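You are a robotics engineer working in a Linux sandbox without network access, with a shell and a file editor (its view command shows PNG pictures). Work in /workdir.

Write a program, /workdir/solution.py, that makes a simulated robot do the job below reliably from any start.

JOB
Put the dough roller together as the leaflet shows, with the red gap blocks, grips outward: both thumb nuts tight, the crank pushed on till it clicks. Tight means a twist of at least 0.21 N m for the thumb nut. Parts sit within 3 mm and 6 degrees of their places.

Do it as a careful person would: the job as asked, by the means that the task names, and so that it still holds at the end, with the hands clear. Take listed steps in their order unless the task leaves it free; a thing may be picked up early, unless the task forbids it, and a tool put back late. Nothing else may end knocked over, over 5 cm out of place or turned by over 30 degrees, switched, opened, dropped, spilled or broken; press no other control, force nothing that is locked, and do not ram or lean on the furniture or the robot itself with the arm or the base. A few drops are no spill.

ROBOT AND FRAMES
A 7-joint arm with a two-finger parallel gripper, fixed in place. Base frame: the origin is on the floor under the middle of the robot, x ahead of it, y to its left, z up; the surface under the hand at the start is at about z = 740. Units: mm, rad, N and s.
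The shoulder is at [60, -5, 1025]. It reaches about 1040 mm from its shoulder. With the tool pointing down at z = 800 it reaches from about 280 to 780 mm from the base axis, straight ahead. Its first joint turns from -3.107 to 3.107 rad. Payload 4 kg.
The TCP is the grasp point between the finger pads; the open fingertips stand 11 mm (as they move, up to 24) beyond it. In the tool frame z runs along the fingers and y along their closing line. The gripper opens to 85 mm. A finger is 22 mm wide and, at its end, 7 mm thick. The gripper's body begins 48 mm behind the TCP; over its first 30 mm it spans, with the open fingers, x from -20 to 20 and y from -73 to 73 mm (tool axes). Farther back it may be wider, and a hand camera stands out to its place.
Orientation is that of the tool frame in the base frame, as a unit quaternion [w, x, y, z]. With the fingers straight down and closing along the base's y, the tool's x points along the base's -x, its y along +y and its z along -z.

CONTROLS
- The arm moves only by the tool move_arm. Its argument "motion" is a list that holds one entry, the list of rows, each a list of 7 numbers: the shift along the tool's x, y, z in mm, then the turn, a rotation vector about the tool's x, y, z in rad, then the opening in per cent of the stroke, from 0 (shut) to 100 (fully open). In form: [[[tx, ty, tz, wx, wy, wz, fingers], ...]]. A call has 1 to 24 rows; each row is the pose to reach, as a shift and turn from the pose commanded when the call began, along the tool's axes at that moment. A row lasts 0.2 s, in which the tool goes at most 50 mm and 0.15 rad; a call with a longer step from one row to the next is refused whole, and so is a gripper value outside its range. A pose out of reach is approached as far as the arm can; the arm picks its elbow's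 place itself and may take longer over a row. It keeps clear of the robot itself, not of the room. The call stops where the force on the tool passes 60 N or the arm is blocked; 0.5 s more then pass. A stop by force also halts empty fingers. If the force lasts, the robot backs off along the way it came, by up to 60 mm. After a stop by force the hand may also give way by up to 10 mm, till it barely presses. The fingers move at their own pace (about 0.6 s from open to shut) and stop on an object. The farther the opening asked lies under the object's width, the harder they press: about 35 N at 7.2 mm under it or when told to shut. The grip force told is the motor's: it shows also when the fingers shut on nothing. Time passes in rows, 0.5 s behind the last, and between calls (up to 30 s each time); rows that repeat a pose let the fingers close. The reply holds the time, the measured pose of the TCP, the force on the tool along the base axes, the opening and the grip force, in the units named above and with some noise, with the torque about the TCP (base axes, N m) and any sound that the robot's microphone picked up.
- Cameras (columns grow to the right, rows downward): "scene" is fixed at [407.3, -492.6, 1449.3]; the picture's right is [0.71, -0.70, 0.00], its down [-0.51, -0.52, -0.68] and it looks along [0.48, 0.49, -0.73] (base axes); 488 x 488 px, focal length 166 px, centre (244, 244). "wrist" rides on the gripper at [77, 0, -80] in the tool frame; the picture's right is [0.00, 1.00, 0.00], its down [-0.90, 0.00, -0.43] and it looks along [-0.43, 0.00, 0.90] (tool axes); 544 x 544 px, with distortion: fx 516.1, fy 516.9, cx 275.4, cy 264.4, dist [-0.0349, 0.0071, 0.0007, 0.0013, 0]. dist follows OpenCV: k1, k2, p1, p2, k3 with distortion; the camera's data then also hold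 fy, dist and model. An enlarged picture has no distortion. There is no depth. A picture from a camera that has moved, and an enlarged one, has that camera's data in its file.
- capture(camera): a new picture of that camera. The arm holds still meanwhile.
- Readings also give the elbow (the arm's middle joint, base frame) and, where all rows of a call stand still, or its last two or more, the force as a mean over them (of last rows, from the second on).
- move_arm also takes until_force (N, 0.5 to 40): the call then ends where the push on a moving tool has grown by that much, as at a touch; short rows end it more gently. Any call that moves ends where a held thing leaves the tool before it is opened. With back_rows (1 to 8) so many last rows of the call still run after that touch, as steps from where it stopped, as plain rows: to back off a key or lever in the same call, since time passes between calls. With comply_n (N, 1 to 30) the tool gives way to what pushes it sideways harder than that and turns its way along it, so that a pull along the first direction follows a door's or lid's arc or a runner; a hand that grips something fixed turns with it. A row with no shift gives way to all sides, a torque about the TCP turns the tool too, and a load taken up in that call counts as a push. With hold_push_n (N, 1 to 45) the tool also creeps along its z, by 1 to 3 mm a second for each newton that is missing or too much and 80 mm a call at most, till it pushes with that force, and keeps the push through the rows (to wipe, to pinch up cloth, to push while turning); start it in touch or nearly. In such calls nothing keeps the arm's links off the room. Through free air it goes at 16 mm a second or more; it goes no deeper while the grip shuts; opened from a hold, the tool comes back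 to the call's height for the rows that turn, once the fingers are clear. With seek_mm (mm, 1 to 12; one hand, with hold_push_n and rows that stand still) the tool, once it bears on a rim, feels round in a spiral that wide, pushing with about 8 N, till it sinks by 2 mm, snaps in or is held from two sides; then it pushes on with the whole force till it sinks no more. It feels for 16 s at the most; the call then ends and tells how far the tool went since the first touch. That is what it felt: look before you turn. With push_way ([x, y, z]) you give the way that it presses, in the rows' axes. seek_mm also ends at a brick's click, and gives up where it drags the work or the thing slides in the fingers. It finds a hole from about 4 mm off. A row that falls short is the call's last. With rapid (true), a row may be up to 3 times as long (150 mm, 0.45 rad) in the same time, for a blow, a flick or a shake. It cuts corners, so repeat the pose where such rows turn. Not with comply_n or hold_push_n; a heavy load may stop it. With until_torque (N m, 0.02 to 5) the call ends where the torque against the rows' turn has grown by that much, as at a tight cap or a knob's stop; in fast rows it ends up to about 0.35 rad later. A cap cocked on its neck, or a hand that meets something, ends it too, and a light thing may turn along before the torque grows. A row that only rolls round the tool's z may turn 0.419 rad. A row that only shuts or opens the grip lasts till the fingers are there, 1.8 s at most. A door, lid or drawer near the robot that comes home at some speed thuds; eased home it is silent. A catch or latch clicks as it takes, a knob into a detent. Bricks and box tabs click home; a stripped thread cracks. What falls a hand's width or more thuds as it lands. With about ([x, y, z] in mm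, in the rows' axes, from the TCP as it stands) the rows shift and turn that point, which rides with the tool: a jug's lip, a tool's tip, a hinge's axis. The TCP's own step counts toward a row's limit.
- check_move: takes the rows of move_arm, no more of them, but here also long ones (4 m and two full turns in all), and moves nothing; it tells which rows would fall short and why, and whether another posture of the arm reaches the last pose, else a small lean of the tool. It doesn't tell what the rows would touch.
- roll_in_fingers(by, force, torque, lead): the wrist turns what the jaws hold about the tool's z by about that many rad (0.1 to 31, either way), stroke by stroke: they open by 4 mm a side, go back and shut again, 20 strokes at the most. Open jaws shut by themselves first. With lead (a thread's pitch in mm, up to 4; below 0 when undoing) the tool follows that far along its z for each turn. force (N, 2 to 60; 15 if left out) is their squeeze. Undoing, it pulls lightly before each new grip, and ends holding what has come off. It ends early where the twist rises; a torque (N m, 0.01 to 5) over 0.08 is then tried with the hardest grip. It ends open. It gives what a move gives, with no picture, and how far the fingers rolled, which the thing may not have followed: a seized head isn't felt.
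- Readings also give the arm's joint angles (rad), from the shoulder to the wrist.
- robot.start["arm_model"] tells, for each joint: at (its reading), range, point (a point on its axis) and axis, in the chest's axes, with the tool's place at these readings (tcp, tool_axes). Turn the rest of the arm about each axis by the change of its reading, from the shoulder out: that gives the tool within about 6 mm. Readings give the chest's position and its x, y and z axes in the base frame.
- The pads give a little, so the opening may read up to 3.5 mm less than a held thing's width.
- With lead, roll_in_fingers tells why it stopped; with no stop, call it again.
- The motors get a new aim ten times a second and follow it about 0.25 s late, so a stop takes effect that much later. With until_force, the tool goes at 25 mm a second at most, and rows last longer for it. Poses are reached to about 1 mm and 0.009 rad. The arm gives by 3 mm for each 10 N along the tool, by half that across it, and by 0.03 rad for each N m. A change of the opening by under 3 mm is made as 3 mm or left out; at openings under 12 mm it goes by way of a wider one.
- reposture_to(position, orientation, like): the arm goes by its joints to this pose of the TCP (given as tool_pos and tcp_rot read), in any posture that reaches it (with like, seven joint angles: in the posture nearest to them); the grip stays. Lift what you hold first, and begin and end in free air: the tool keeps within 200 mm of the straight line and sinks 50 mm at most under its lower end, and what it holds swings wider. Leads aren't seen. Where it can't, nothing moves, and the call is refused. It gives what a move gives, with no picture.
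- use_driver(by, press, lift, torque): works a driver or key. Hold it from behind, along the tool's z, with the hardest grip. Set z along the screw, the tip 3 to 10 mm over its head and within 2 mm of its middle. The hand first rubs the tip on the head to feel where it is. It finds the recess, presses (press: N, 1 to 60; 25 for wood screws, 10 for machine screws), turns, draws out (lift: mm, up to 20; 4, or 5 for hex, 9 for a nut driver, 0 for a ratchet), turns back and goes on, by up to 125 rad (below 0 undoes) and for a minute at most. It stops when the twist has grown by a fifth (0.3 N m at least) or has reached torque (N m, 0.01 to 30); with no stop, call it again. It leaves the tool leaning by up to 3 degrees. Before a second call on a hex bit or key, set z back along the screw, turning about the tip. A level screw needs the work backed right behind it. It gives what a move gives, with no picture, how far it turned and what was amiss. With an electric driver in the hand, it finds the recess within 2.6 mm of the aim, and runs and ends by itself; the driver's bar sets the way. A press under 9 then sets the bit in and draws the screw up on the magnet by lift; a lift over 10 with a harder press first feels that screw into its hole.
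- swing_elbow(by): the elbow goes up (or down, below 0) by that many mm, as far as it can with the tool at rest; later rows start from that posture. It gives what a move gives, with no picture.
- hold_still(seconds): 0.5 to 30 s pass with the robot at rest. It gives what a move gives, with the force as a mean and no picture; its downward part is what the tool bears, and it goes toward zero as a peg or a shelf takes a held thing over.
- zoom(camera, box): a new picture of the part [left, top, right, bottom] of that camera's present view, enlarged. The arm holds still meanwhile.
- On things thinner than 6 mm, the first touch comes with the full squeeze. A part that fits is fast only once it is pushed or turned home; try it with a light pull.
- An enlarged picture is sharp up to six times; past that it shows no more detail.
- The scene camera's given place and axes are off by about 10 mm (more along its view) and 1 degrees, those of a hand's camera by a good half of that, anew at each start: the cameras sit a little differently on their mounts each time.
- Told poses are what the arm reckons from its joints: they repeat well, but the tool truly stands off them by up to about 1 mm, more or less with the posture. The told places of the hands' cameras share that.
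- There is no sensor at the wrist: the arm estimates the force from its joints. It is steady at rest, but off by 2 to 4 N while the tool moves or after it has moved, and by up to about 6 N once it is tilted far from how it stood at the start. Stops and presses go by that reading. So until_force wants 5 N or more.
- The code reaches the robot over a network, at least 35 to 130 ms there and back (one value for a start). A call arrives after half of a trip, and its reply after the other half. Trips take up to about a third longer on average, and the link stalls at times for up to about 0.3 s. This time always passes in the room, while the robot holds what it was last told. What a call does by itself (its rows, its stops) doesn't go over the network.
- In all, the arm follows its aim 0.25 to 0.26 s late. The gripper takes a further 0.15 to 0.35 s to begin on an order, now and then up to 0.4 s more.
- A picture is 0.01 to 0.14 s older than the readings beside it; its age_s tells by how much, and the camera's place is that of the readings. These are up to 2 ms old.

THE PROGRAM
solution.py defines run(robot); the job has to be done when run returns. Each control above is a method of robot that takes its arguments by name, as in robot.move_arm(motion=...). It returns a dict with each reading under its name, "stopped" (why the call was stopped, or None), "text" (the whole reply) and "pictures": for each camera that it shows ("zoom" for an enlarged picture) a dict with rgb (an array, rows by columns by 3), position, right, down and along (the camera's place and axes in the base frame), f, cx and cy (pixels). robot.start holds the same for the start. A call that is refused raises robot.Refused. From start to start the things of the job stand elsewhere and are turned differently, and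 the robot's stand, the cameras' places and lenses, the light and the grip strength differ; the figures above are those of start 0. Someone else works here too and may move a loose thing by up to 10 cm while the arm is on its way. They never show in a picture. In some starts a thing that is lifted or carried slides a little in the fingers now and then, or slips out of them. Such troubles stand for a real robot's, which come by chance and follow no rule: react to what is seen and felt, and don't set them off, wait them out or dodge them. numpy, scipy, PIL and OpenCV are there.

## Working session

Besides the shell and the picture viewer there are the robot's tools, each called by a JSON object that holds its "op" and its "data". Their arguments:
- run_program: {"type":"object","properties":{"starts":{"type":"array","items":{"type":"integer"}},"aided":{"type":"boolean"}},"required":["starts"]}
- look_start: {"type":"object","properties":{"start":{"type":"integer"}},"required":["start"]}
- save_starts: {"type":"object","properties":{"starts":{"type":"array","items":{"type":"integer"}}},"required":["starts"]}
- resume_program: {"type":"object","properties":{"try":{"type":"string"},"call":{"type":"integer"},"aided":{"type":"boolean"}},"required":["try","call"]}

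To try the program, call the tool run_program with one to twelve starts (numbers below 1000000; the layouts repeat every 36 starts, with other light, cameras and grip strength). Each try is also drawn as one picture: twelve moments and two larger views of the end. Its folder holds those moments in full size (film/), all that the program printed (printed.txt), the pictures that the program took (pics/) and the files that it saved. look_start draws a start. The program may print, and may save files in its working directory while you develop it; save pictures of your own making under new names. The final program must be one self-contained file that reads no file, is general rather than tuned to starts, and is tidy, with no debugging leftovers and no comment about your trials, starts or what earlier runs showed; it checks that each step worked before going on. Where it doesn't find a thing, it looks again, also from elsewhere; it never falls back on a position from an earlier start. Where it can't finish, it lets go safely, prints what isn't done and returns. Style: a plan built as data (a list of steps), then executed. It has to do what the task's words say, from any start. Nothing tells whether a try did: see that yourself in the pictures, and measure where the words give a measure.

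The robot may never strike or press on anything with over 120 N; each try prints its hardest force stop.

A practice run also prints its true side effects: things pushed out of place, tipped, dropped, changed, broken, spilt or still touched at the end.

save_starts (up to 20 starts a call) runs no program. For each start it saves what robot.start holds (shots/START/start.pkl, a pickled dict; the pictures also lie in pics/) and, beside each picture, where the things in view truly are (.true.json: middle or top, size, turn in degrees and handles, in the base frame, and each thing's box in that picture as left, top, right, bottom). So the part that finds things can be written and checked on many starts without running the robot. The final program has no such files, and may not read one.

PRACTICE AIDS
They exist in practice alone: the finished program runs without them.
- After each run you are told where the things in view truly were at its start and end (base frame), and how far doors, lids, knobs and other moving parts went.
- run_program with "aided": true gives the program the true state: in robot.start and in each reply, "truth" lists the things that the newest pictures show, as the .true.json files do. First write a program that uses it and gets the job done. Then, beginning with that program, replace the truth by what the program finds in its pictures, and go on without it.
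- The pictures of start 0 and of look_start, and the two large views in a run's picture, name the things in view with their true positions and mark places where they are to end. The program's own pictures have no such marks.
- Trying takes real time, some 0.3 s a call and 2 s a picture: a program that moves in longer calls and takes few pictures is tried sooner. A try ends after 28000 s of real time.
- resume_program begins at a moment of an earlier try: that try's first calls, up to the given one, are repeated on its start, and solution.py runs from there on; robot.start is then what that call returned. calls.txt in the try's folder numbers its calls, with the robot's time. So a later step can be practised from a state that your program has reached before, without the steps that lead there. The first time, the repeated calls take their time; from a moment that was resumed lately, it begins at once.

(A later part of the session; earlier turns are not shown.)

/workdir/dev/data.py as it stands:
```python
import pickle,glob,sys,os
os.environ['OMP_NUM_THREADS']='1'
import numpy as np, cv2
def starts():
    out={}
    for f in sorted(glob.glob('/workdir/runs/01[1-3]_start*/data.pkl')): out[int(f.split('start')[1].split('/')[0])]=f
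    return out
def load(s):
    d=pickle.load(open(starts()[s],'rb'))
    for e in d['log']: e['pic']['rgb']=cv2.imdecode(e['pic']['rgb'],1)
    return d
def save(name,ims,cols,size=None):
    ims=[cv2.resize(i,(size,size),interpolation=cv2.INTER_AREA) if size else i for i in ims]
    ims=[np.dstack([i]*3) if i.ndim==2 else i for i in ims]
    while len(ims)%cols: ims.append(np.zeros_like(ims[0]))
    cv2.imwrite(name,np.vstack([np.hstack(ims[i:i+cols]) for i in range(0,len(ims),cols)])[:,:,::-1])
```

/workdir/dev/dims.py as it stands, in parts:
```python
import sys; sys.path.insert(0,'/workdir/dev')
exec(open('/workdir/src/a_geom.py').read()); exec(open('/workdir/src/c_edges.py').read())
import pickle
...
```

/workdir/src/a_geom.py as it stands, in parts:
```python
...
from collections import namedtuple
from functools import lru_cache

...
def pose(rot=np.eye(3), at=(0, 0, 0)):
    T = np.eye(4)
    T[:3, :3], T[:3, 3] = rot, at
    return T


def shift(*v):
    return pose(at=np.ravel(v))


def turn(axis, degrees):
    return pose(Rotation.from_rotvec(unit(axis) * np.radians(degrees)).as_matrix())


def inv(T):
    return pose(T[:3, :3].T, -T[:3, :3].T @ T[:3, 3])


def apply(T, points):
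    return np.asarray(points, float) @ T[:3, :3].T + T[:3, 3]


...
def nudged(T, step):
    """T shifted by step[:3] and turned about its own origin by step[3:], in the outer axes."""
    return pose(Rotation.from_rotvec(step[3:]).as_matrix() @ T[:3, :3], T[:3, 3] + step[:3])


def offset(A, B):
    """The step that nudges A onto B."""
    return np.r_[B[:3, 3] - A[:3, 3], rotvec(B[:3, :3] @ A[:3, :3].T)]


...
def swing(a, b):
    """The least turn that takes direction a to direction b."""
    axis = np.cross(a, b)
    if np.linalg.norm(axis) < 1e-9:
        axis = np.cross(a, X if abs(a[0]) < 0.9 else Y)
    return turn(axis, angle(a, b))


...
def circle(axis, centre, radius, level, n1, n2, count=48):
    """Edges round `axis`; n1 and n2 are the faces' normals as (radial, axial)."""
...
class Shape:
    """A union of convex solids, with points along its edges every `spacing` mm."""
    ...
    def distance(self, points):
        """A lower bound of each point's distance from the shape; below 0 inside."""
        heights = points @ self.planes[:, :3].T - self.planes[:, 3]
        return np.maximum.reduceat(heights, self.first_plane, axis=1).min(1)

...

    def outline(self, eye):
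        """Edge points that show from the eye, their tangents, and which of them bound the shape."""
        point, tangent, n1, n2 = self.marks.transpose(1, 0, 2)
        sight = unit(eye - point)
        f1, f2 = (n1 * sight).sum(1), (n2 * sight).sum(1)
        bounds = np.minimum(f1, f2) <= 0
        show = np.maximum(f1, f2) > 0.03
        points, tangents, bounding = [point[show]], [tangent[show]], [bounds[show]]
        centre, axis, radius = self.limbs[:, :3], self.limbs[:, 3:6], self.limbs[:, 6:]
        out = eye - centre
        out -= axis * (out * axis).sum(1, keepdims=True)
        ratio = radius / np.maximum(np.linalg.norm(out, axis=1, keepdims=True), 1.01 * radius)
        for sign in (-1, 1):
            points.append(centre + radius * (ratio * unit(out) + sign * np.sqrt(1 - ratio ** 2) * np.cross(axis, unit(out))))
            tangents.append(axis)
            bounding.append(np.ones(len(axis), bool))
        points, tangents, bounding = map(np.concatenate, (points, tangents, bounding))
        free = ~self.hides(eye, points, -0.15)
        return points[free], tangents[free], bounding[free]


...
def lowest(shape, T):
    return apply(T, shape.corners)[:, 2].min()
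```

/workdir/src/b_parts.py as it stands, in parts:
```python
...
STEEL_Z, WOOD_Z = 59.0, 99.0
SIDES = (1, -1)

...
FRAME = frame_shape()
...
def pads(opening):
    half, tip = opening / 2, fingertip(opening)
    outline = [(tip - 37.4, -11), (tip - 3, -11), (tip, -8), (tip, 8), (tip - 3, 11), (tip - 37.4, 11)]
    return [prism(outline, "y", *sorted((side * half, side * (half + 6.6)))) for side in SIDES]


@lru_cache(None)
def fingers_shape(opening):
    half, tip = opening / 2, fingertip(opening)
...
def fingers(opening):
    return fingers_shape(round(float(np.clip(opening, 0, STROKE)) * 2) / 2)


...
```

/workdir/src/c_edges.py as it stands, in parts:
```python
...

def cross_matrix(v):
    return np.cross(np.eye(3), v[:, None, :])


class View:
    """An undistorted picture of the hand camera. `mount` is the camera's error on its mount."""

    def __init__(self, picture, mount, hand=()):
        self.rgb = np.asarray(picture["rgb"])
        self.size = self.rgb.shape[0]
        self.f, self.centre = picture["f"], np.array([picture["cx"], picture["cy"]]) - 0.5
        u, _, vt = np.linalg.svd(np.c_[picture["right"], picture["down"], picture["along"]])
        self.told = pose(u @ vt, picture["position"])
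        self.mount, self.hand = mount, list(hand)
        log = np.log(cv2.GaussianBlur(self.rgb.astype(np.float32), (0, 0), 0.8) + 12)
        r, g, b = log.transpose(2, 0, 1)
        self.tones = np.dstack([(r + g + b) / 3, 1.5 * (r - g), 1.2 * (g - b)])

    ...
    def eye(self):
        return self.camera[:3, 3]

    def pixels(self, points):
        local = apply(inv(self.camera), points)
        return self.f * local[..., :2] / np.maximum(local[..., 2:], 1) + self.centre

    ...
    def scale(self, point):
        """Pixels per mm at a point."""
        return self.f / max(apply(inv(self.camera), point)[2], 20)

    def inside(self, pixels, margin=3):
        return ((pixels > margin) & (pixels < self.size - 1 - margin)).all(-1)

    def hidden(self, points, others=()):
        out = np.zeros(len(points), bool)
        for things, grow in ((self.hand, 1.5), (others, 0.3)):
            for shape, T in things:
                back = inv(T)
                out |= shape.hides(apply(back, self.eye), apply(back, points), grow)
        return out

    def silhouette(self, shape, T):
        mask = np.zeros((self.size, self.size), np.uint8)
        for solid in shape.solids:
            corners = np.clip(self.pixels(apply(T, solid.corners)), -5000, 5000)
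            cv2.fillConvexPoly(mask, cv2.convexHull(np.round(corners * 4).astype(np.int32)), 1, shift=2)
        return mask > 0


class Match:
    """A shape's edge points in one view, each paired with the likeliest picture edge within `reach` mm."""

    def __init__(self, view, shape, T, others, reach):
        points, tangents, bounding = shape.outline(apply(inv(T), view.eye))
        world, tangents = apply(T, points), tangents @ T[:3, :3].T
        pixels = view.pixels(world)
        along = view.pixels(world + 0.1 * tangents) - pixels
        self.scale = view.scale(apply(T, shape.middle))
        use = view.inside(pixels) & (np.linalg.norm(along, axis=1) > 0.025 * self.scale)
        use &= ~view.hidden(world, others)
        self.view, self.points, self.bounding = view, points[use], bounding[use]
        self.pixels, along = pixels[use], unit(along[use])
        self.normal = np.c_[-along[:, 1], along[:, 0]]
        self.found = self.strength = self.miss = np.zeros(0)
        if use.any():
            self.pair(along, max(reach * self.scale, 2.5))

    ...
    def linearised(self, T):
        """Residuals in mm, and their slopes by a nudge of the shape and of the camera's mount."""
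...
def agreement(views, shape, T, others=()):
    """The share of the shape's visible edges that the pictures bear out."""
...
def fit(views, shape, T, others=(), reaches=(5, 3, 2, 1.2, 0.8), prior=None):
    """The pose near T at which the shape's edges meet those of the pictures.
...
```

View /workdir/dev/m.png

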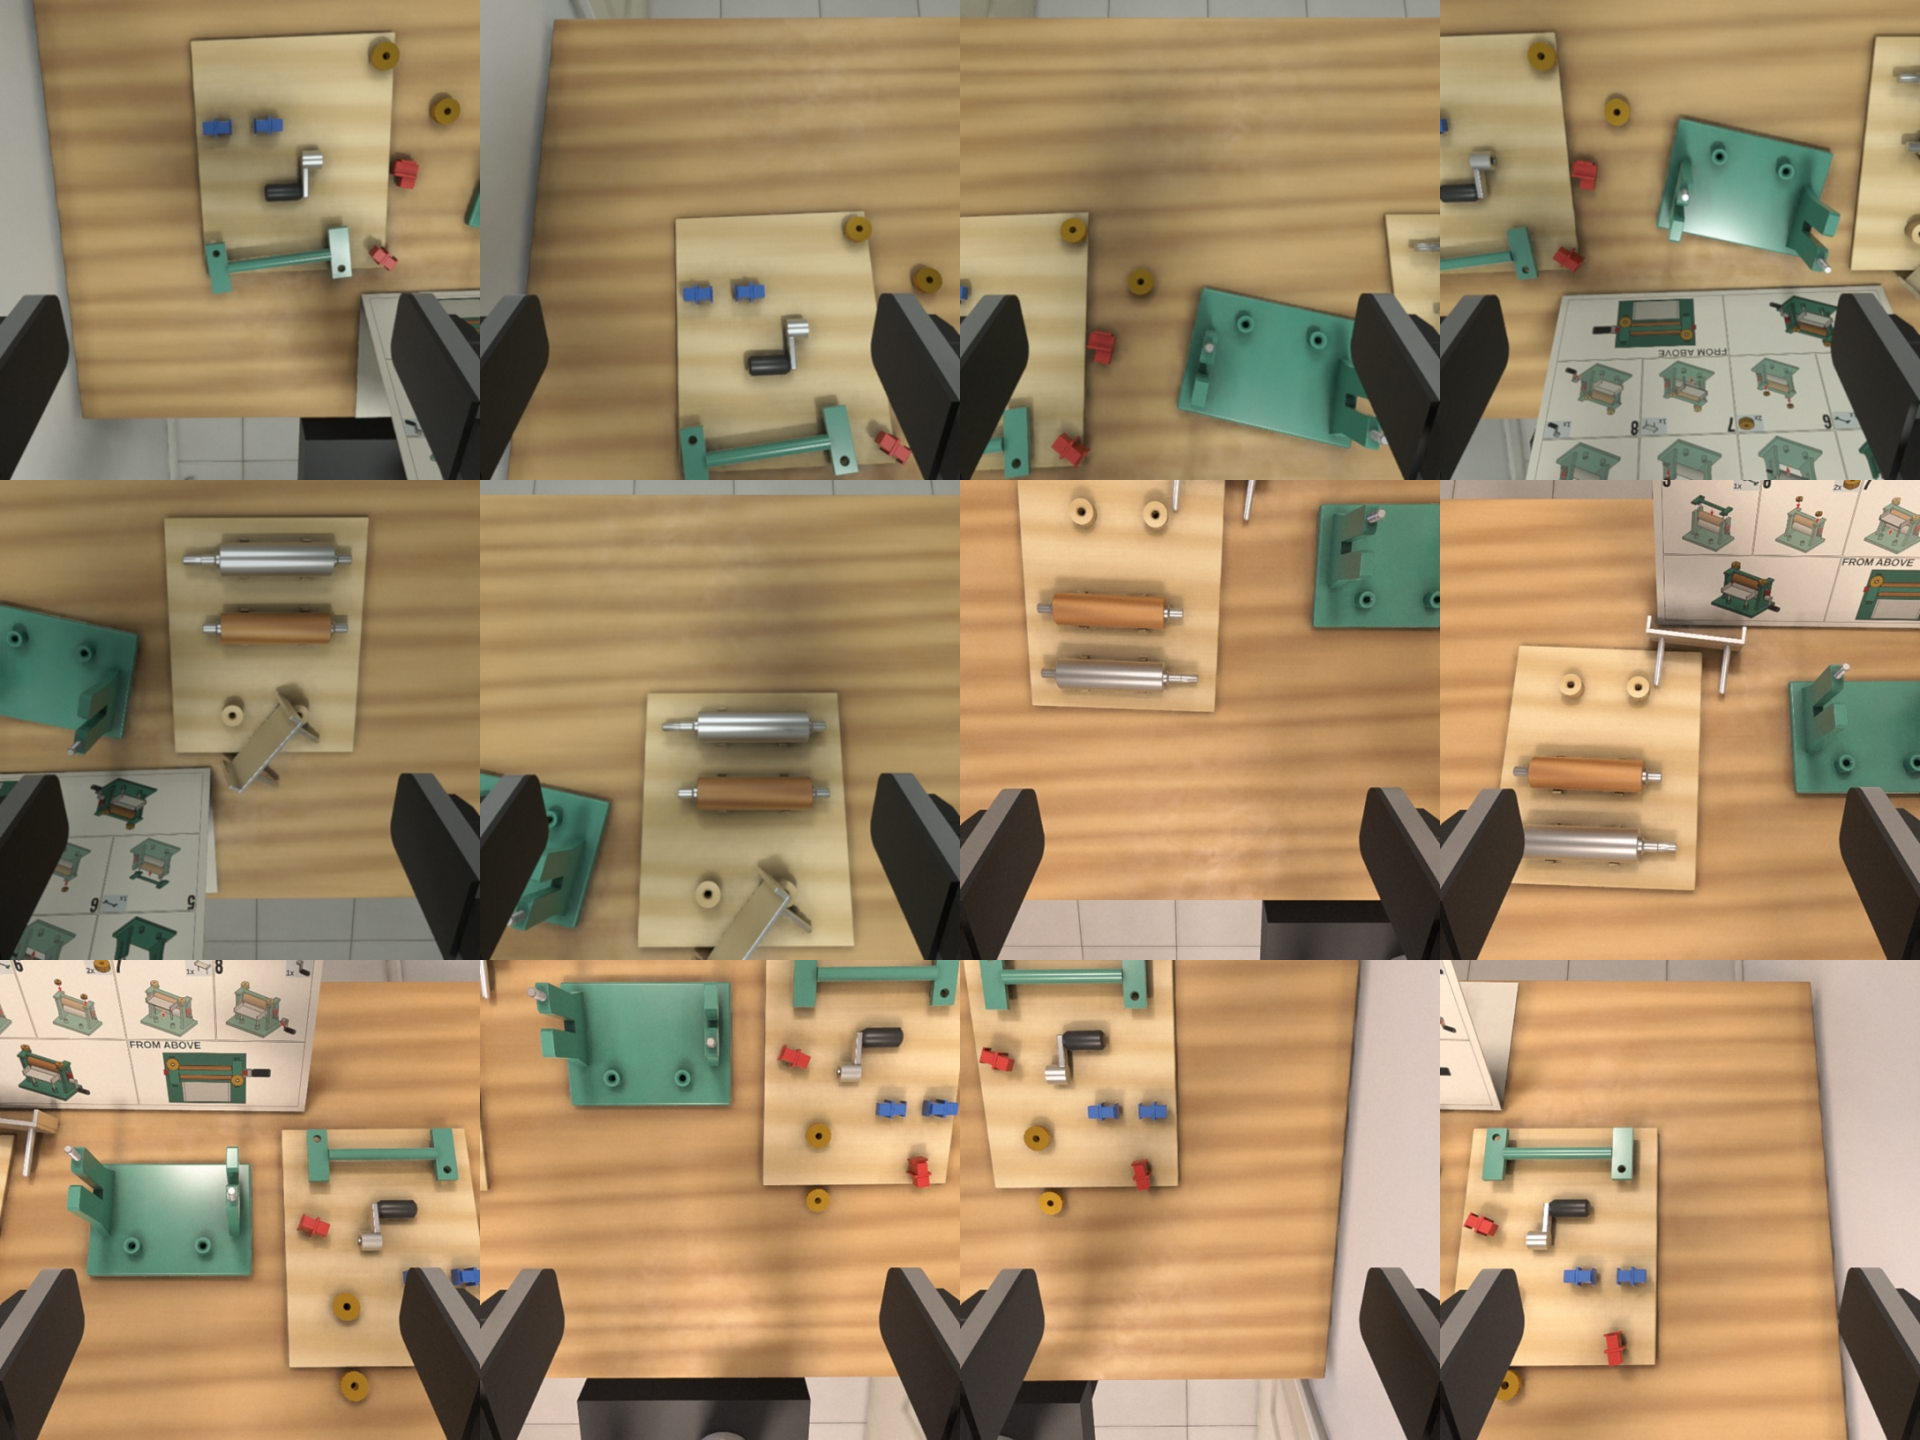

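```bash
cd /workdir && python - <<'E'
import re
s=open('src/c_edges.py').read()
s=s.replace('''def cross_matrix(v):
    return np.cross(np.eye(3), v[:, None, :])


''','')
open('src/c_edges.py','w').write(s)
E
cat > src/d_search.py <<'E'


# ---------------------------------------------------------------- searching pictures for a shape

BINS = 8


def edge_map(view):
    """Thin edges of a picture, and the direction of their normals in bins."""
    dx, dy = (cv2.Sobel(view.tones, cv2.CV_32F, *order, scale=0.125) for order in ((1, 0), (0, 1)))
    xx, yy, xy = (cv2.GaussianBlur((a * b).sum(2), (0, 0), 0.7) for a, b in ((dx, dx), (dy, dy), (dx, dy)))
    way = 0.5 * np.arctan2(2 * xy, xx - yy)
    slope = np.sqrt((xx + yy + np.hypot(xx - yy, 2 * xy)) / 2)
    gx, gy = (100 * 16 * slope * f(way) for f in (np.cos, np.sin))
    edges = cv2.Canny(gx.astype(np.int16), gy.astype(np.int16), 16 * 2.2, 16 * 4.0, L2gradient=True) > 0
    return edges, way * BINS / np.pi


class Evidence:
    """What one view says for a shape's edge (by direction) or its inside at each pixel."""

    def __init__(self, view, tint, others, tolerance):
        self.view = view
        free = ~view.covered(others)
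        edges, way = view.edges
        maps = []
        for k in range(BINS):
            alike = edges & free & (np.abs((way - k + BINS / 2) % BINS - BINS / 2) < 1)
            near = np.exp(-0.5 * (cv2.distanceTransform((~alike).astype(np.uint8), cv2.DIST_L2, 3) / tolerance) ** 2)
            maps.append(near - 0.7 * cv2.blur(near, (int(12 * tolerance),) * 2))
        maps.append(tint(view) if tint else np.zeros_like(maps[0]))
        self.maps = (np.array(maps) * free).astype(np.float32).ravel()
        self.free = free.ravel()

    def tally(self, shape, T, shifts):
        """Sums of evidence and counts of seen points, for edges and inside, with the shape shifted from T."""
        view = self.view
        points, tangents, bounding = shape.outline(apply(inv(T), view.eye), coarse=True)
        back = inv(view.camera)
        world = apply(T, points)
        along = view.pixels(world + tangents @ T[:3, :3].T) - view.pixels(world)
        layer = np.r_[np.round(np.arctan2(along[:, 0], -along[:, 1]) * BINS / np.pi).astype(int) % BINS,
                      np.full(len(shape.core), BINS)]
        local = apply(back @ T, np.vstack([points, shape.core])).astype(np.float32)
        moves = (shifts @ back[:3, :3].T).astype(np.float32)
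        zoom = np.float32(view.f) / np.maximum(local[:, 2] + moves[:, 2:], np.float32(20))
        column, row = (np.clip((local[:, k] + moves[:, k:k + 1]) * zoom + np.float32(view.centre[k] + 0.5), 0, view.size - 1)
                       .astype(np.int32) for k in (0, 1))
        index = row * view.size + column
        weights = np.zeros((len(local), 2), np.float32)
        weights[:len(points), 0] = np.where(bounding, 1, 0.4) / max(np.where(bounding, 1, 0.4).sum(), 1)
        weights[len(points):, 1] = 1 / len(shape.core)
        return np.array([self.maps[index + layer * view.size ** 2] @ weights, self.free[index] @ weights])


def resting(shape, up, level, yaw, place):
    """The shape with its direction `up` upward, its lowest point on that level and its middle over the place."""
    T = turn(Z, yaw) @ swing(np.asarray(up, float), Z)
    middle = apply(T, shape.middle)
    return shift(place[0] - middle[0], place[1] - middle[1], level - lowest(shape, T)) @ T


def search(views, kind, rests, place, span, others=(), keep=5):
    """The likeliest poses of a kind of thing with its middle within `span` mm of a place."""
    shape = kind.shape
    step = float(np.clip(shape.radius / 20, 1.8, 7))
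    ticks = np.arange(-int(span / step), int(span / step) + 1) * step
    shifts = np.array([(x, y, 0) for x in ticks for y in ticks])
    turns = np.linspace(0, kind.period, int(np.radians(kind.period) * shape.radius / (2.4 * step)) + 1, endpoint=False)
    middle = np.r_[place[:2], TABLE + 20]
    views = [v for v in views if v.inside(v.pixels(middle), -0.7 * (span + shape.radius) * v.scale(middle))]
    evidence = [Evidence(v, kind.tint, others, max(0.8 * step * v.scale(middle), 1.5)) for v in views]
    found = []
    for (up, level), yaw in itertools.product(rests, turns if evidence else ()):
        T = resting(shape, up, level, yaw, place)
        sums, seen = sum(e.tally(shape, T, shifts) for e in evidence)
        score = (sums / (seen + 0.35)) @ (1, 0.5)
        found.append((score.max(), shift(shifts[score.argmax()]) @ T))
    best = []
    for _, T in sorted(found, key=lambda entry: -entry[0]):
        if all(np.abs(apply(T, shape.corners) - apply(U, shape.corners)).max() > 4 * step for U in best):
            best.append(T)
            if len(best) == keep:
                break
    return best
E
python - <<'E'
s=open('/workdir/src/a_geom.py').read()
s=s.replace("from functools import lru_cache","from functools import cached_property, lru_cache")
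s=s.replace('''    def outline(self, eye):
        """Edge points that show from the eye, their tangents, and which of them bound the shape."""
''','''    @cached_property
    def core(self):
        """A few points spread through the shape's inside."""
        points = np.random.default_rng(0).uniform(self.low, self.high, (600, 3))
        return points[self.distance(points) < 0][:24]

    def outline(self, eye, coarse=False):
        """Edge points that show from the eye, their tangents, and which of them bound the shape."""
''')
s=s.replace('''        points, tangents, bounding = map(np.concatenate, (points, tangents, bounding))
''','''        every = sum(map(len, points)) // 110 + 1 if coarse else 1
        points, tangents, bounding = (np.concatenate(a)[::every] for a in (points, tangents, bounding))
''')
open('/workdir/src/a_geom.py','w').write(s)
s=open('/workdir/src/c_edges.py').read()
s=s.replace('''        return mask > 0

''','''        return mask > 0

    def covered(self, others=()):
        """The pixels that the hand and these things take up, and the picture's rim."""
        mask = np.ones((self.size, self.size), np.uint8)
        mask[1:-1, 1:-1] = 0
        for shape, T in [*self.hand, *others]:
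            mask[self.silhouette(shape, T)] = 1
        return cv2.dilate(mask, np.ones((7, 7), np.uint8)) > 0

    @cached_property
    def edges(self):
        return edge_map(self)

''')
open('/workdir/src/c_edges.py','w').write(s)
s=open('/workdir/src/b_parts.py').read()
s=s.replace("SIDES = (1, -1)","TABLE, BOARD = 740.0, 750.0\nSIDES = (1, -1)")
open('/workdir/src/b_parts.py','w').write(s)
E
cat >> dev/data.py <<'E'
def src(*names):
    g={}
    for n in names or sorted(os.path.basename(f) for f in glob.glob('/workdir/src/*.py')):
        f=glob.glob(f'/workdir/src/{n}*')[0]; exec(compile(open(f).read(),f,'exec'),g)
    return g
E
cat > dev/t1.py <<'E'
from data import *
globals().update(src('a','b','c','d_search'))
ims=[]
for s in (0,9,32):
    d=load(s)
    for e in [e for e in d['log'] if e['tag']=='survey'][3:5]+[e for e in d['log'] if e['tag']=='feed table'][:1]:
        v=View(e['pic'],np.eye(4),[(fingers(e['opening']),e['tool'])])
        im=v.rgb.copy(); im[v.covered()]//=2; im[v.edges[0]]=(255,0,255); ims.append(im)
save('m.png',ims,3)
E
cd dev && python t1.py
```

```text
(no output)
```

View /workdir/dev/m.png

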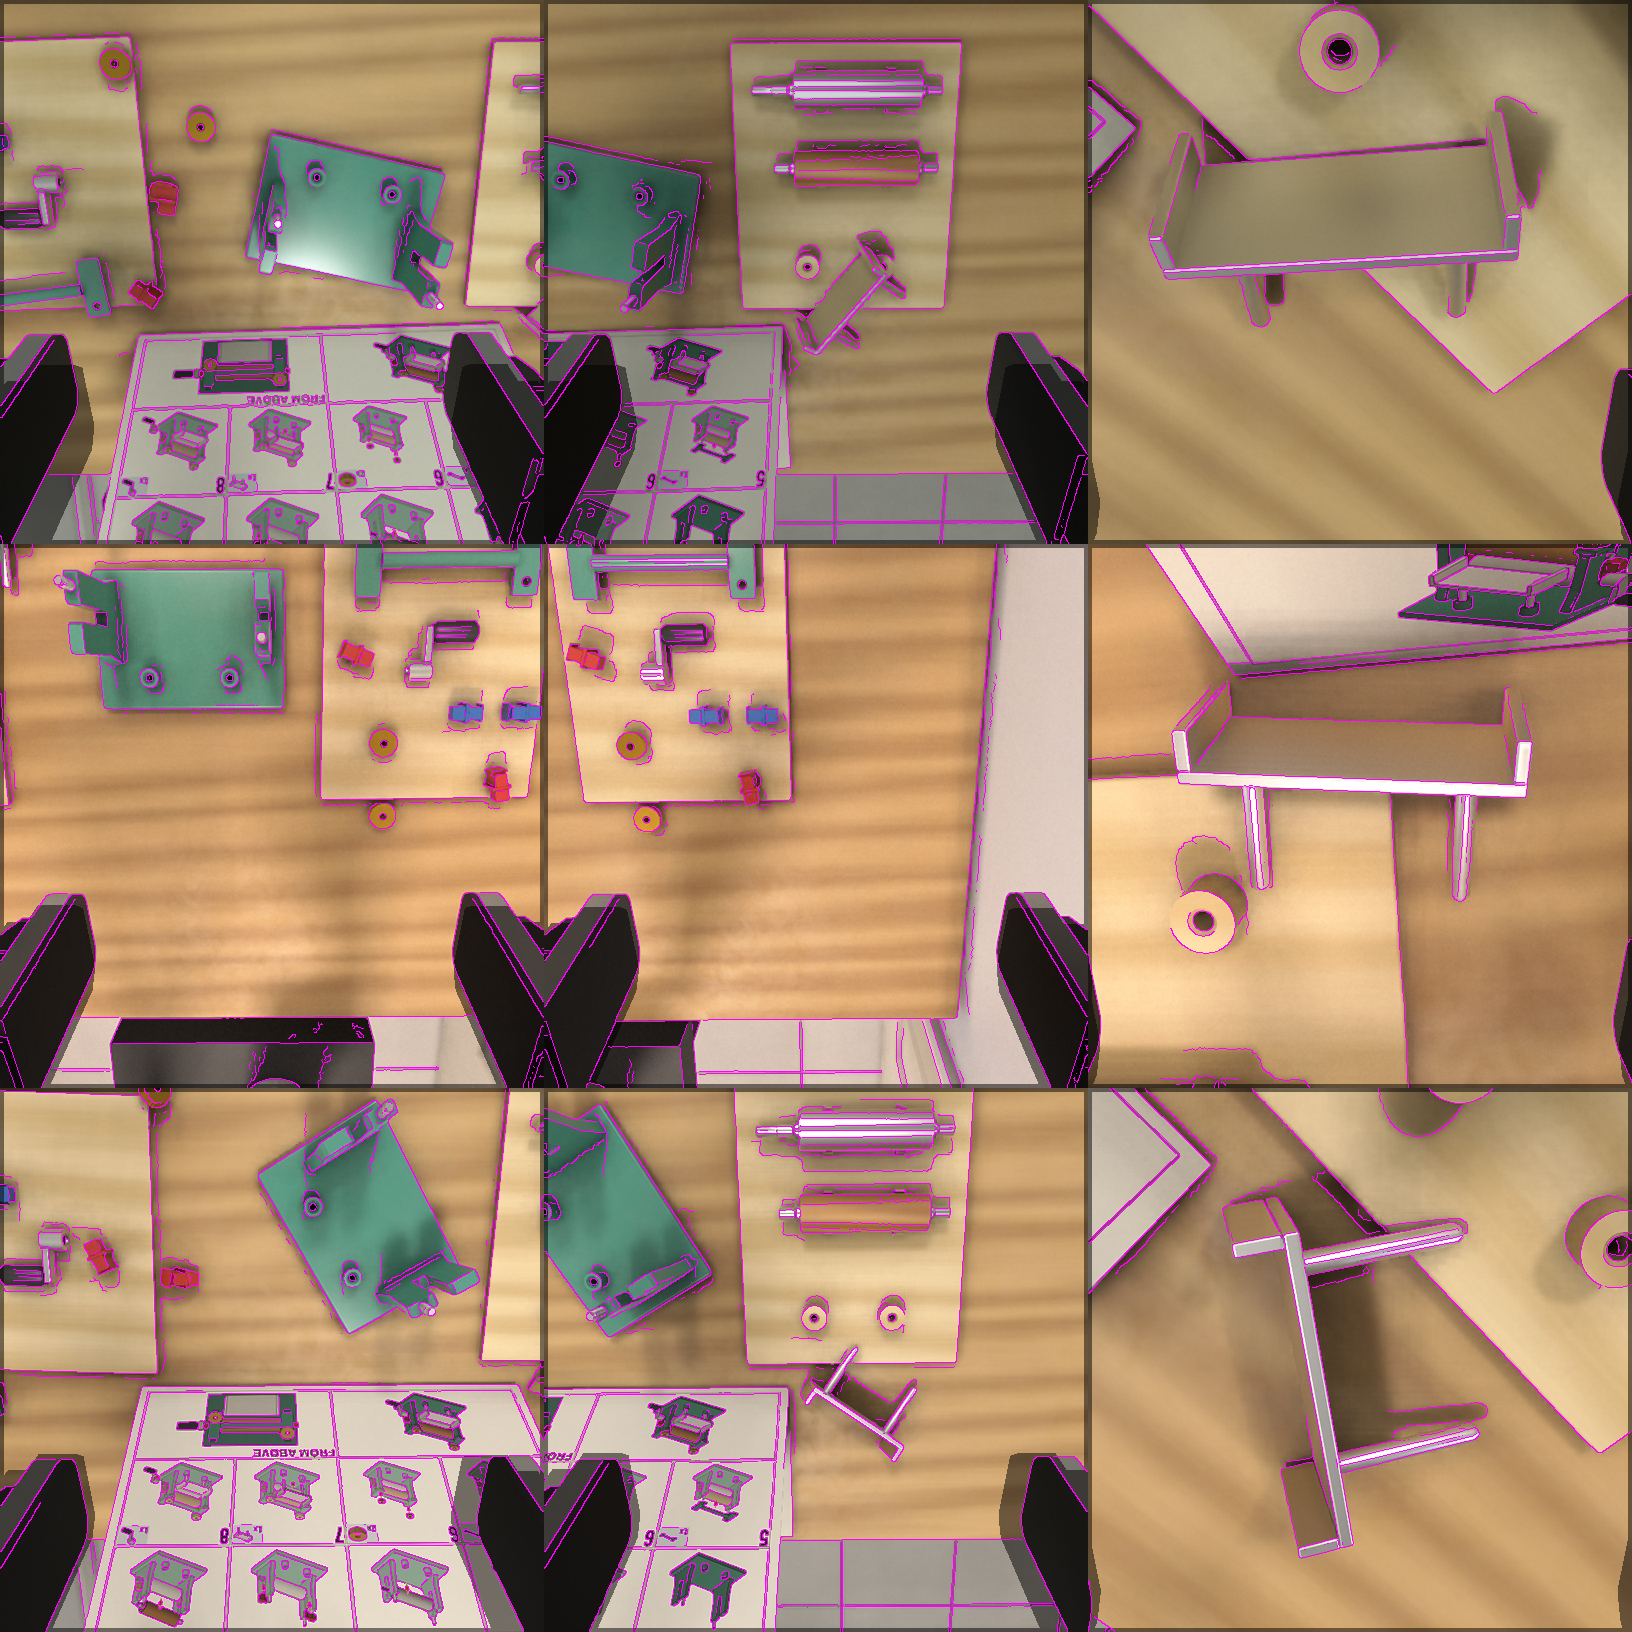

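```bash
cd /workdir && cat >> src/c_edges.py <<'E'


def level_prior(T, mm, degrees):
    """A prior that holds a pose's height and lean about that closely."""
    return T, np.diag([0, 0, 4 / mm ** 2, 4 / np.radians(degrees) ** 2, 4 / np.radians(degrees) ** 2, 0])


def calibrate(mount, pad_views, views=(), shape=None, T=np.eye(4), reaches=(5, 3, 2, 1.2, 0.8, 0.6)):
    """Corrects `mount` in place, by the pads in some views and by a level thing in others; gives that thing's pose."""
    held, stiffness = level_prior(T, 1.5, 0.15)
    loose = np.diag([0.3] * 3 + [0.3 / 0.002 ** 2] * 3)
    for reach in reaches:
        matches = [(Match(v, shape, T, (), reach), None) for v in views]
        matches += [(Match(v, pad_shape(v.opening), v.tool, (), reach, own=True), v.tool) for v in pad_views]
        for width in (0.8 * reach, 0.5 * reach, 0.3 * reach):
            H, g = np.diag([0.05] * 3 + [500] * 3 + [0] * 6), np.zeros(12)
            H[:6, :6] += stiffness
            H[6:, 6:] += loose
            g[:6], g[6:] = stiffness @ offset(held, T), loose @ offset(np.eye(4), mount)
            for m, fixed in matches:
                if len(m.points):
                    residual, by_pose, by_mount = m.linearised(T if fixed is None else fixed)
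                    J, w = np.c_[by_pose * (fixed is None), by_mount], m.weights(residual, width)
                    H, g = H + (J.T * w) @ J, g + J.T @ (w * residual)
            step = -np.linalg.solve(H, g)
            T = nudged(T, step[:6])
            mount[:] = mount @ nudged(np.eye(4), step[6:])
    return T
E
python - <<'E'
s=open('/workdir/src/c_edges.py').read()
s=s.replace("def __init__(self, picture, mount, hand=()):","def __init__(self, picture, mount, tool, opening):")
s=s.replace("self.mount, self.hand = mount, list(hand)","self.mount, self.tool, self.opening = mount, tool, opening\n        self.hand = [(fingers(opening), tool)]")
s=s.replace("def __init__(self, view, shape, T, others, reach):","def __init__(self, view, shape, T, others, reach, own=False):")
s=s.replace("use &= ~view.hidden(world, others)","use &= own | ~view.hidden(world, others)")
open('/workdir/src/c_edges.py','w').write(s)
s=open('/workdir/src/b_parts.py').read()
s=s.replace('''@lru_cache(None)
def fingers_shape''','''def pad_shape(opening):
    return Shape(1.5, *pads(opening))


@lru_cache(None)
def fingers_shape''')
open('/workdir/src/b_parts.py','w').write(s)
E
cat >> dev/data.py <<'E'
def draw(G,view,things,scale=1,others=(),own=False,im=None):
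    im=cv2.resize(np.ascontiguousarray(view.rgb),None,fx=scale,fy=scale,interpolation=cv2.INTER_CUBIC) if im is None else im
    for shape,T in things:
        m=G['Match'](view,shape,T,others,1,own)
        for p,b in zip(m.pixels,m.bounding):
            p=(p+0.5)*scale-0.5
            cv2.circle(im,tuple(np.round(p*8).astype(int)),8,(255,0,255) if b else (0,255,255),-1,cv2.LINE_AA,3)
    return im
E
cat > dev/t2.py <<'E'
from data import *
import time
G=src('a','b','c','d_search'); globals().update(G)
np.set_printoptions(precision=2,suppress=True,linewidth=200)
ims=[]; M={}
for s in starts():
    d=load(s); mount=np.eye(4)
    V=lambda tag:[View(e['pic'],mount,e['tool'],e['opening']) for e in d['log'] if e['tag']==tag]
    sv,fv=V('survey'),V('frame')
    calibrate(mount,sv[:3],reaches=(8,6,4,3,2,1,.6)); m0=offset(np.eye(4),mount)
    fr=[t for t in d['truth'] if 'frame' in t['name']][0]
    F0=shift(*fr['centre'][:2],740)@turn(Z,fr['yaw'])
    F=calibrate(mount,sv[:3],fv,FRAME,F0,reaches=(8,5,3,2,1.2,.8,.6)); m1=offset(np.eye(4),mount)
    m2=np.eye(4); m2[:]=mount; mount0=mount.copy()
    per=[offset(F,fit([v],FRAME,F,prior=level_prior(F,1.5,.15),reaches=(2,1,.6)))[:3] for v in fv]
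    pd=offset(sv[0].tool,fit.__call__([],FRAME,sv[0].tool))
    r=np.concatenate([ (lambda m:m.miss[m.strength>.5]/m.scale)(Match(v,pad_shape(v.opening),v.tool,(),1,True)) for v in sv])
    print(s,'pads',m0[:3],np.degrees(m0[3:]),'all',m1[:3],np.degrees(m1[3:]),'F',offset(F0,F)[:3],'agree %.2f'%agreement(fv,FRAME,F),'spread',np.abs(per).max(0),'pad res %.2f'%np.median(abs(r)))
    M[s]=(mount.copy(),F)
    if s in(0,32): ims+= [draw(G,sv[0],[(pad_shape(sv[0].opening),sv[0].tool)],2,own=True)[544:,:][:, :1088]]
pickle.dump(M,open('mounts.pkl','wb'))
save('m.png',ims,1)
E
cd dev && time python t2.py
```

```text
32 pads [ 0.37 -0.02  0.93] [0.01 0.02 0.04] all [-1.59  2.17  6.11] [ 0.34 -0.15  0.1 ] F [-0.05 -0.27  0.97] agree 0.66 spread [0.11 0.09 0.48] pad res 0.25
0 pads [ 2.77  7.2  -0.37] [-0.16  0.12  0.1 ] all [ 1.94  7.25 -0.2 ] [-0.12  0.57  0.14] F [-0.42 -0.88  0.28] agree 0.65 spread [0.12 0.5  0.46] pad res 0.18
1 pads [1.37 1.11 1.28] [-0.01  0.04 -0.01] all [ 1.02  1.56 -0.71] [ 0.5  -0.06 -0.08] F [-0.61 -0.25 -0.3 ] agree 0.20 spread [1.11 0.24 0.55] pad res 0.42
10 pads [0.05 3.29 0.93] [-0.07 -0.04 -0.1 ] all [0.88 3.78 0.92] [ 0.31 -0.52 -0.55] F [-0.41 -0.41  0.11] agree 0.69 spread [0.15 0.07 0.2 ] pad res 0.19
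11 pads [-1.38  3.11  4.46] [-0.03 -0.06  0.01] all [-1.67  2.83  3.5 ] [ 0.13 -0.17  0.02] F [0.83 0.73 0.45] agree 0.26 spread [0.28 0.44 0.44] pad res 0.22
2 pads [1.83 2.27 0.2 ] [-0.05  0.04 -0.04] all [1.57 2.27 0.06] [ 0.02  0.15 -0.14] F [ 0.33 -0.49  0.12] agree 0.62 spread [0.25 0.21 0.14] pad res 0.17
3 pads [ 4.39  0.57 -2.17] [-0.02  0.2   0.14] all [ 4.03  0.3  -2.24] [-0.19  0.48  0.43] F [-0.17  0.8  -0.16] agree 0.66 spread [0.14 0.12 0.28] pad res 0.13
4 pads [-0.33  5.18 -3.76] [-0.15 -0.01  0.09] all [ 0.69  6.04 -4.07] [ 0.37 -0.47  0.28] F [0.72 0.17 0.29] agree 0.66 spread [0.36 0.39 0.22] pad res 0.14
5 pads [ 0.65 -2.48 -9.11] [-0.01 -0.03 -0.12] all [ 1.79 -1.43 -9.65] [ 0.6  -0.63 -0.2 ] F [-0.44  0.9  -0.1 ] agree 0.67 spread [0.05 0.2  0.43] pad res 0.21
6 pads [0.62 2.59 7.19] [ 0.    0.01 -0.05] all [0.16 2.7  7.27] [0.08 0.27 0.01] F [0.25 1.15 0.44] agree 0.60 spread [0.39 0.53 0.67] pad res 0.15
7 pads [-0.31  6.9  -3.24] [-0.19  0.01  0.06] all [-0.33  6.35 -3.01] [-0.5  -0.   -0.04] F [1.22 0.04 0.24] agree 0.67 spread [0.41 0.18 0.24] pad res 0.14
8 pads [1.34 1.47 1.03] [-0.02  0.1   0.13] all [1.73 1.96 1.14] [ 0.38 -0.07  0.46] F [0.92 1.24 0.55] agree 0.64 spread [0.26 0.27 0.22] pad res 0.20
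9 pads [ 0.27  2.81 -2.69] [-0.09  0.03  0.05] all [ 0.16  2.71 -2.65] [-0.27  0.12  0.02] F [-1.76  1.7  -0.38] agree 0.64 spread [0.46 0.24 0.22] pad res 0.27
13 pads [-3.42  0.43 -6.8 ] [-0.06 -0.13 -0.09] all [-2.16  0.25 -7.11] [-0.08 -0.72  0.01] F [-0.05  0.96 -0.18] agree 0.60 spread [0.34 0.34 0.16] pad res 0.14
15 pads [ 1.47 -2.16  4.32] [ 0.09  0.02 -0.08] all [ 1.41 -1.74  4.16] [ 0.34  0.05 -0.22] F [ 0.23 -0.23  0.28] agree 0.58 spread [0.13 0.23 0.26] pad res 0.14
16 pads [-1.91  0.9   2.64] [ 0.   -0.06  0.03] all [-1.27  1.09  5.67] [ 0.46 -0.18 -0.12] F [1.12 0.54 0.68] agree 0.25 spread [0.42 0.27 0.53] pad res 0.25
21 pads [-1.25 -0.53 -8.97] [-0.06 -0.05 -0.05] all [-1.78 -0.35 -9.21] [ 0.17  0.2  -0.03] F [ 0.34 -0.06 -0.15] agree 0.63 spread [0.24 0.2  0.34] pad res 0.19
24 pads [ 5.62 -1.4   0.17] [ 0.03  0.16 -0.02] all [ 5.55 -1.33  0.17] [0.28 0.21 0.21] F [ 0.31  0.09 -0.13] agree 0.66 spread [0.23 0.26 0.16] pad res 0.19
26 pads [1.86 0.31 1.99] [ 0.01  0.06 -0.01] all [1.54 0.02 1.74] [-0.21  0.2  -0.14] F [-0.74 -0.96 -0.64] agree 0.67 spread [0.12 0.1  0.41] pad res 0.17
34 pads [ 3.41  8.16 -0.06] [-0.19  0.1  -0.03] all [ 3.04  8.07 -0.16] [-0.24  0.3  -0.05] F [-0.09  0.51  0.19] agree 0.68 spread [0.11 0.1  0.49] pad res 0.15
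real	0m15.487s
user	0m15.167s
sys	0m0.212s
```

View /workdir/dev/m.png

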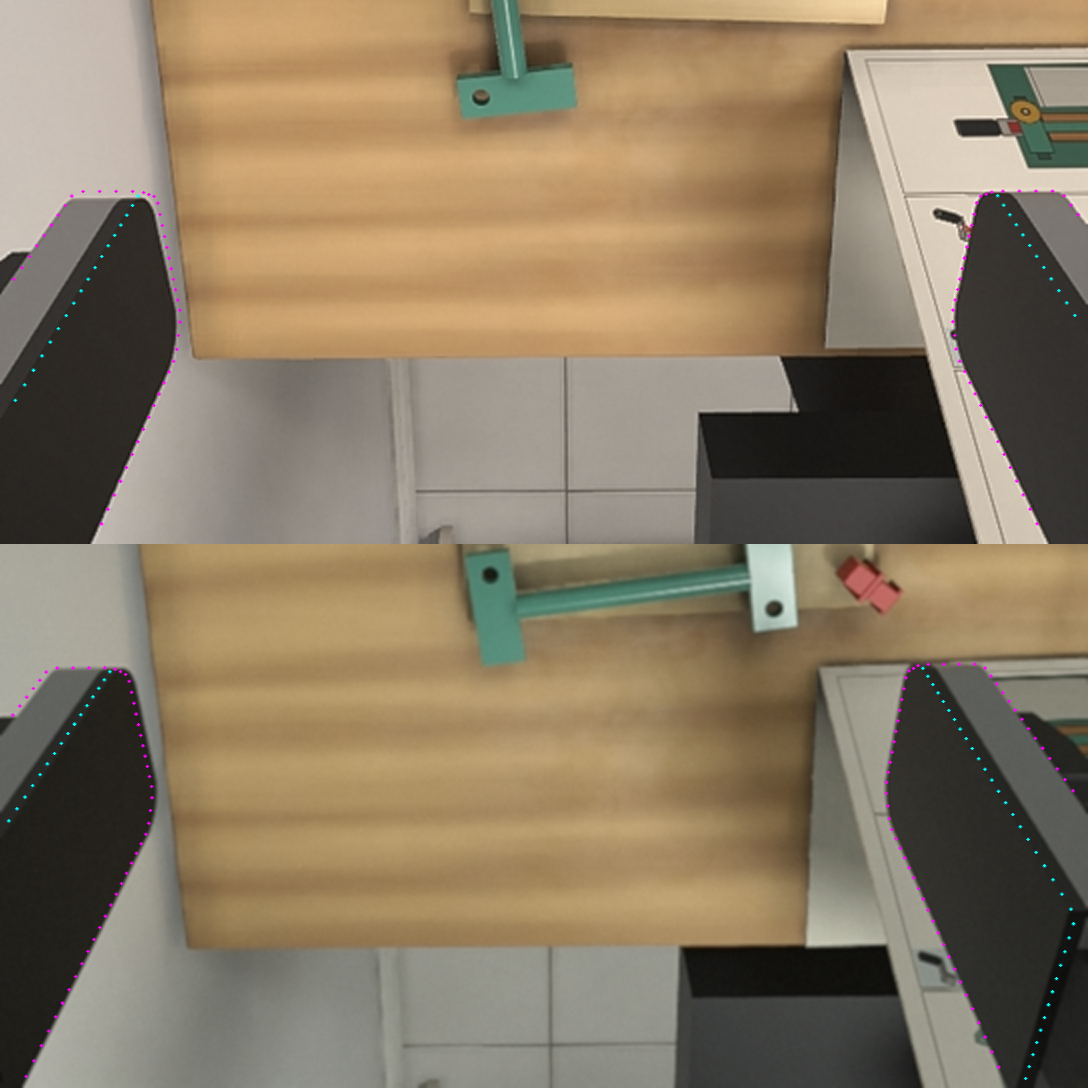

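```bash
cd /workdir/dev && cat > t3.py <<'E'
from data import *
G=src('a','b','c','d_search'); globals().update(G)
M=pickle.load(open('mounts.pkl','rb')); ims=[]
for s in (1,11,16):
    d=load(s); mount,F=M[s]
    V=lambda tag:[View(e['pic'],mount,e['tool'],e['opening']) for e in d['log'] if e['tag']==tag]
    fv=V('frame'); sv=V('survey')
    ims+=[draw(G,fv[0],[(FRAME,F)]),draw(G,fv[2],[(FRAME,F)]),draw(G,sv[2],[(pad_shape(sv[2].opening),sv[2].tool)],own=True)]
save('m.png',ims,3)
E
python t3.py
```

```text
(no output)
```

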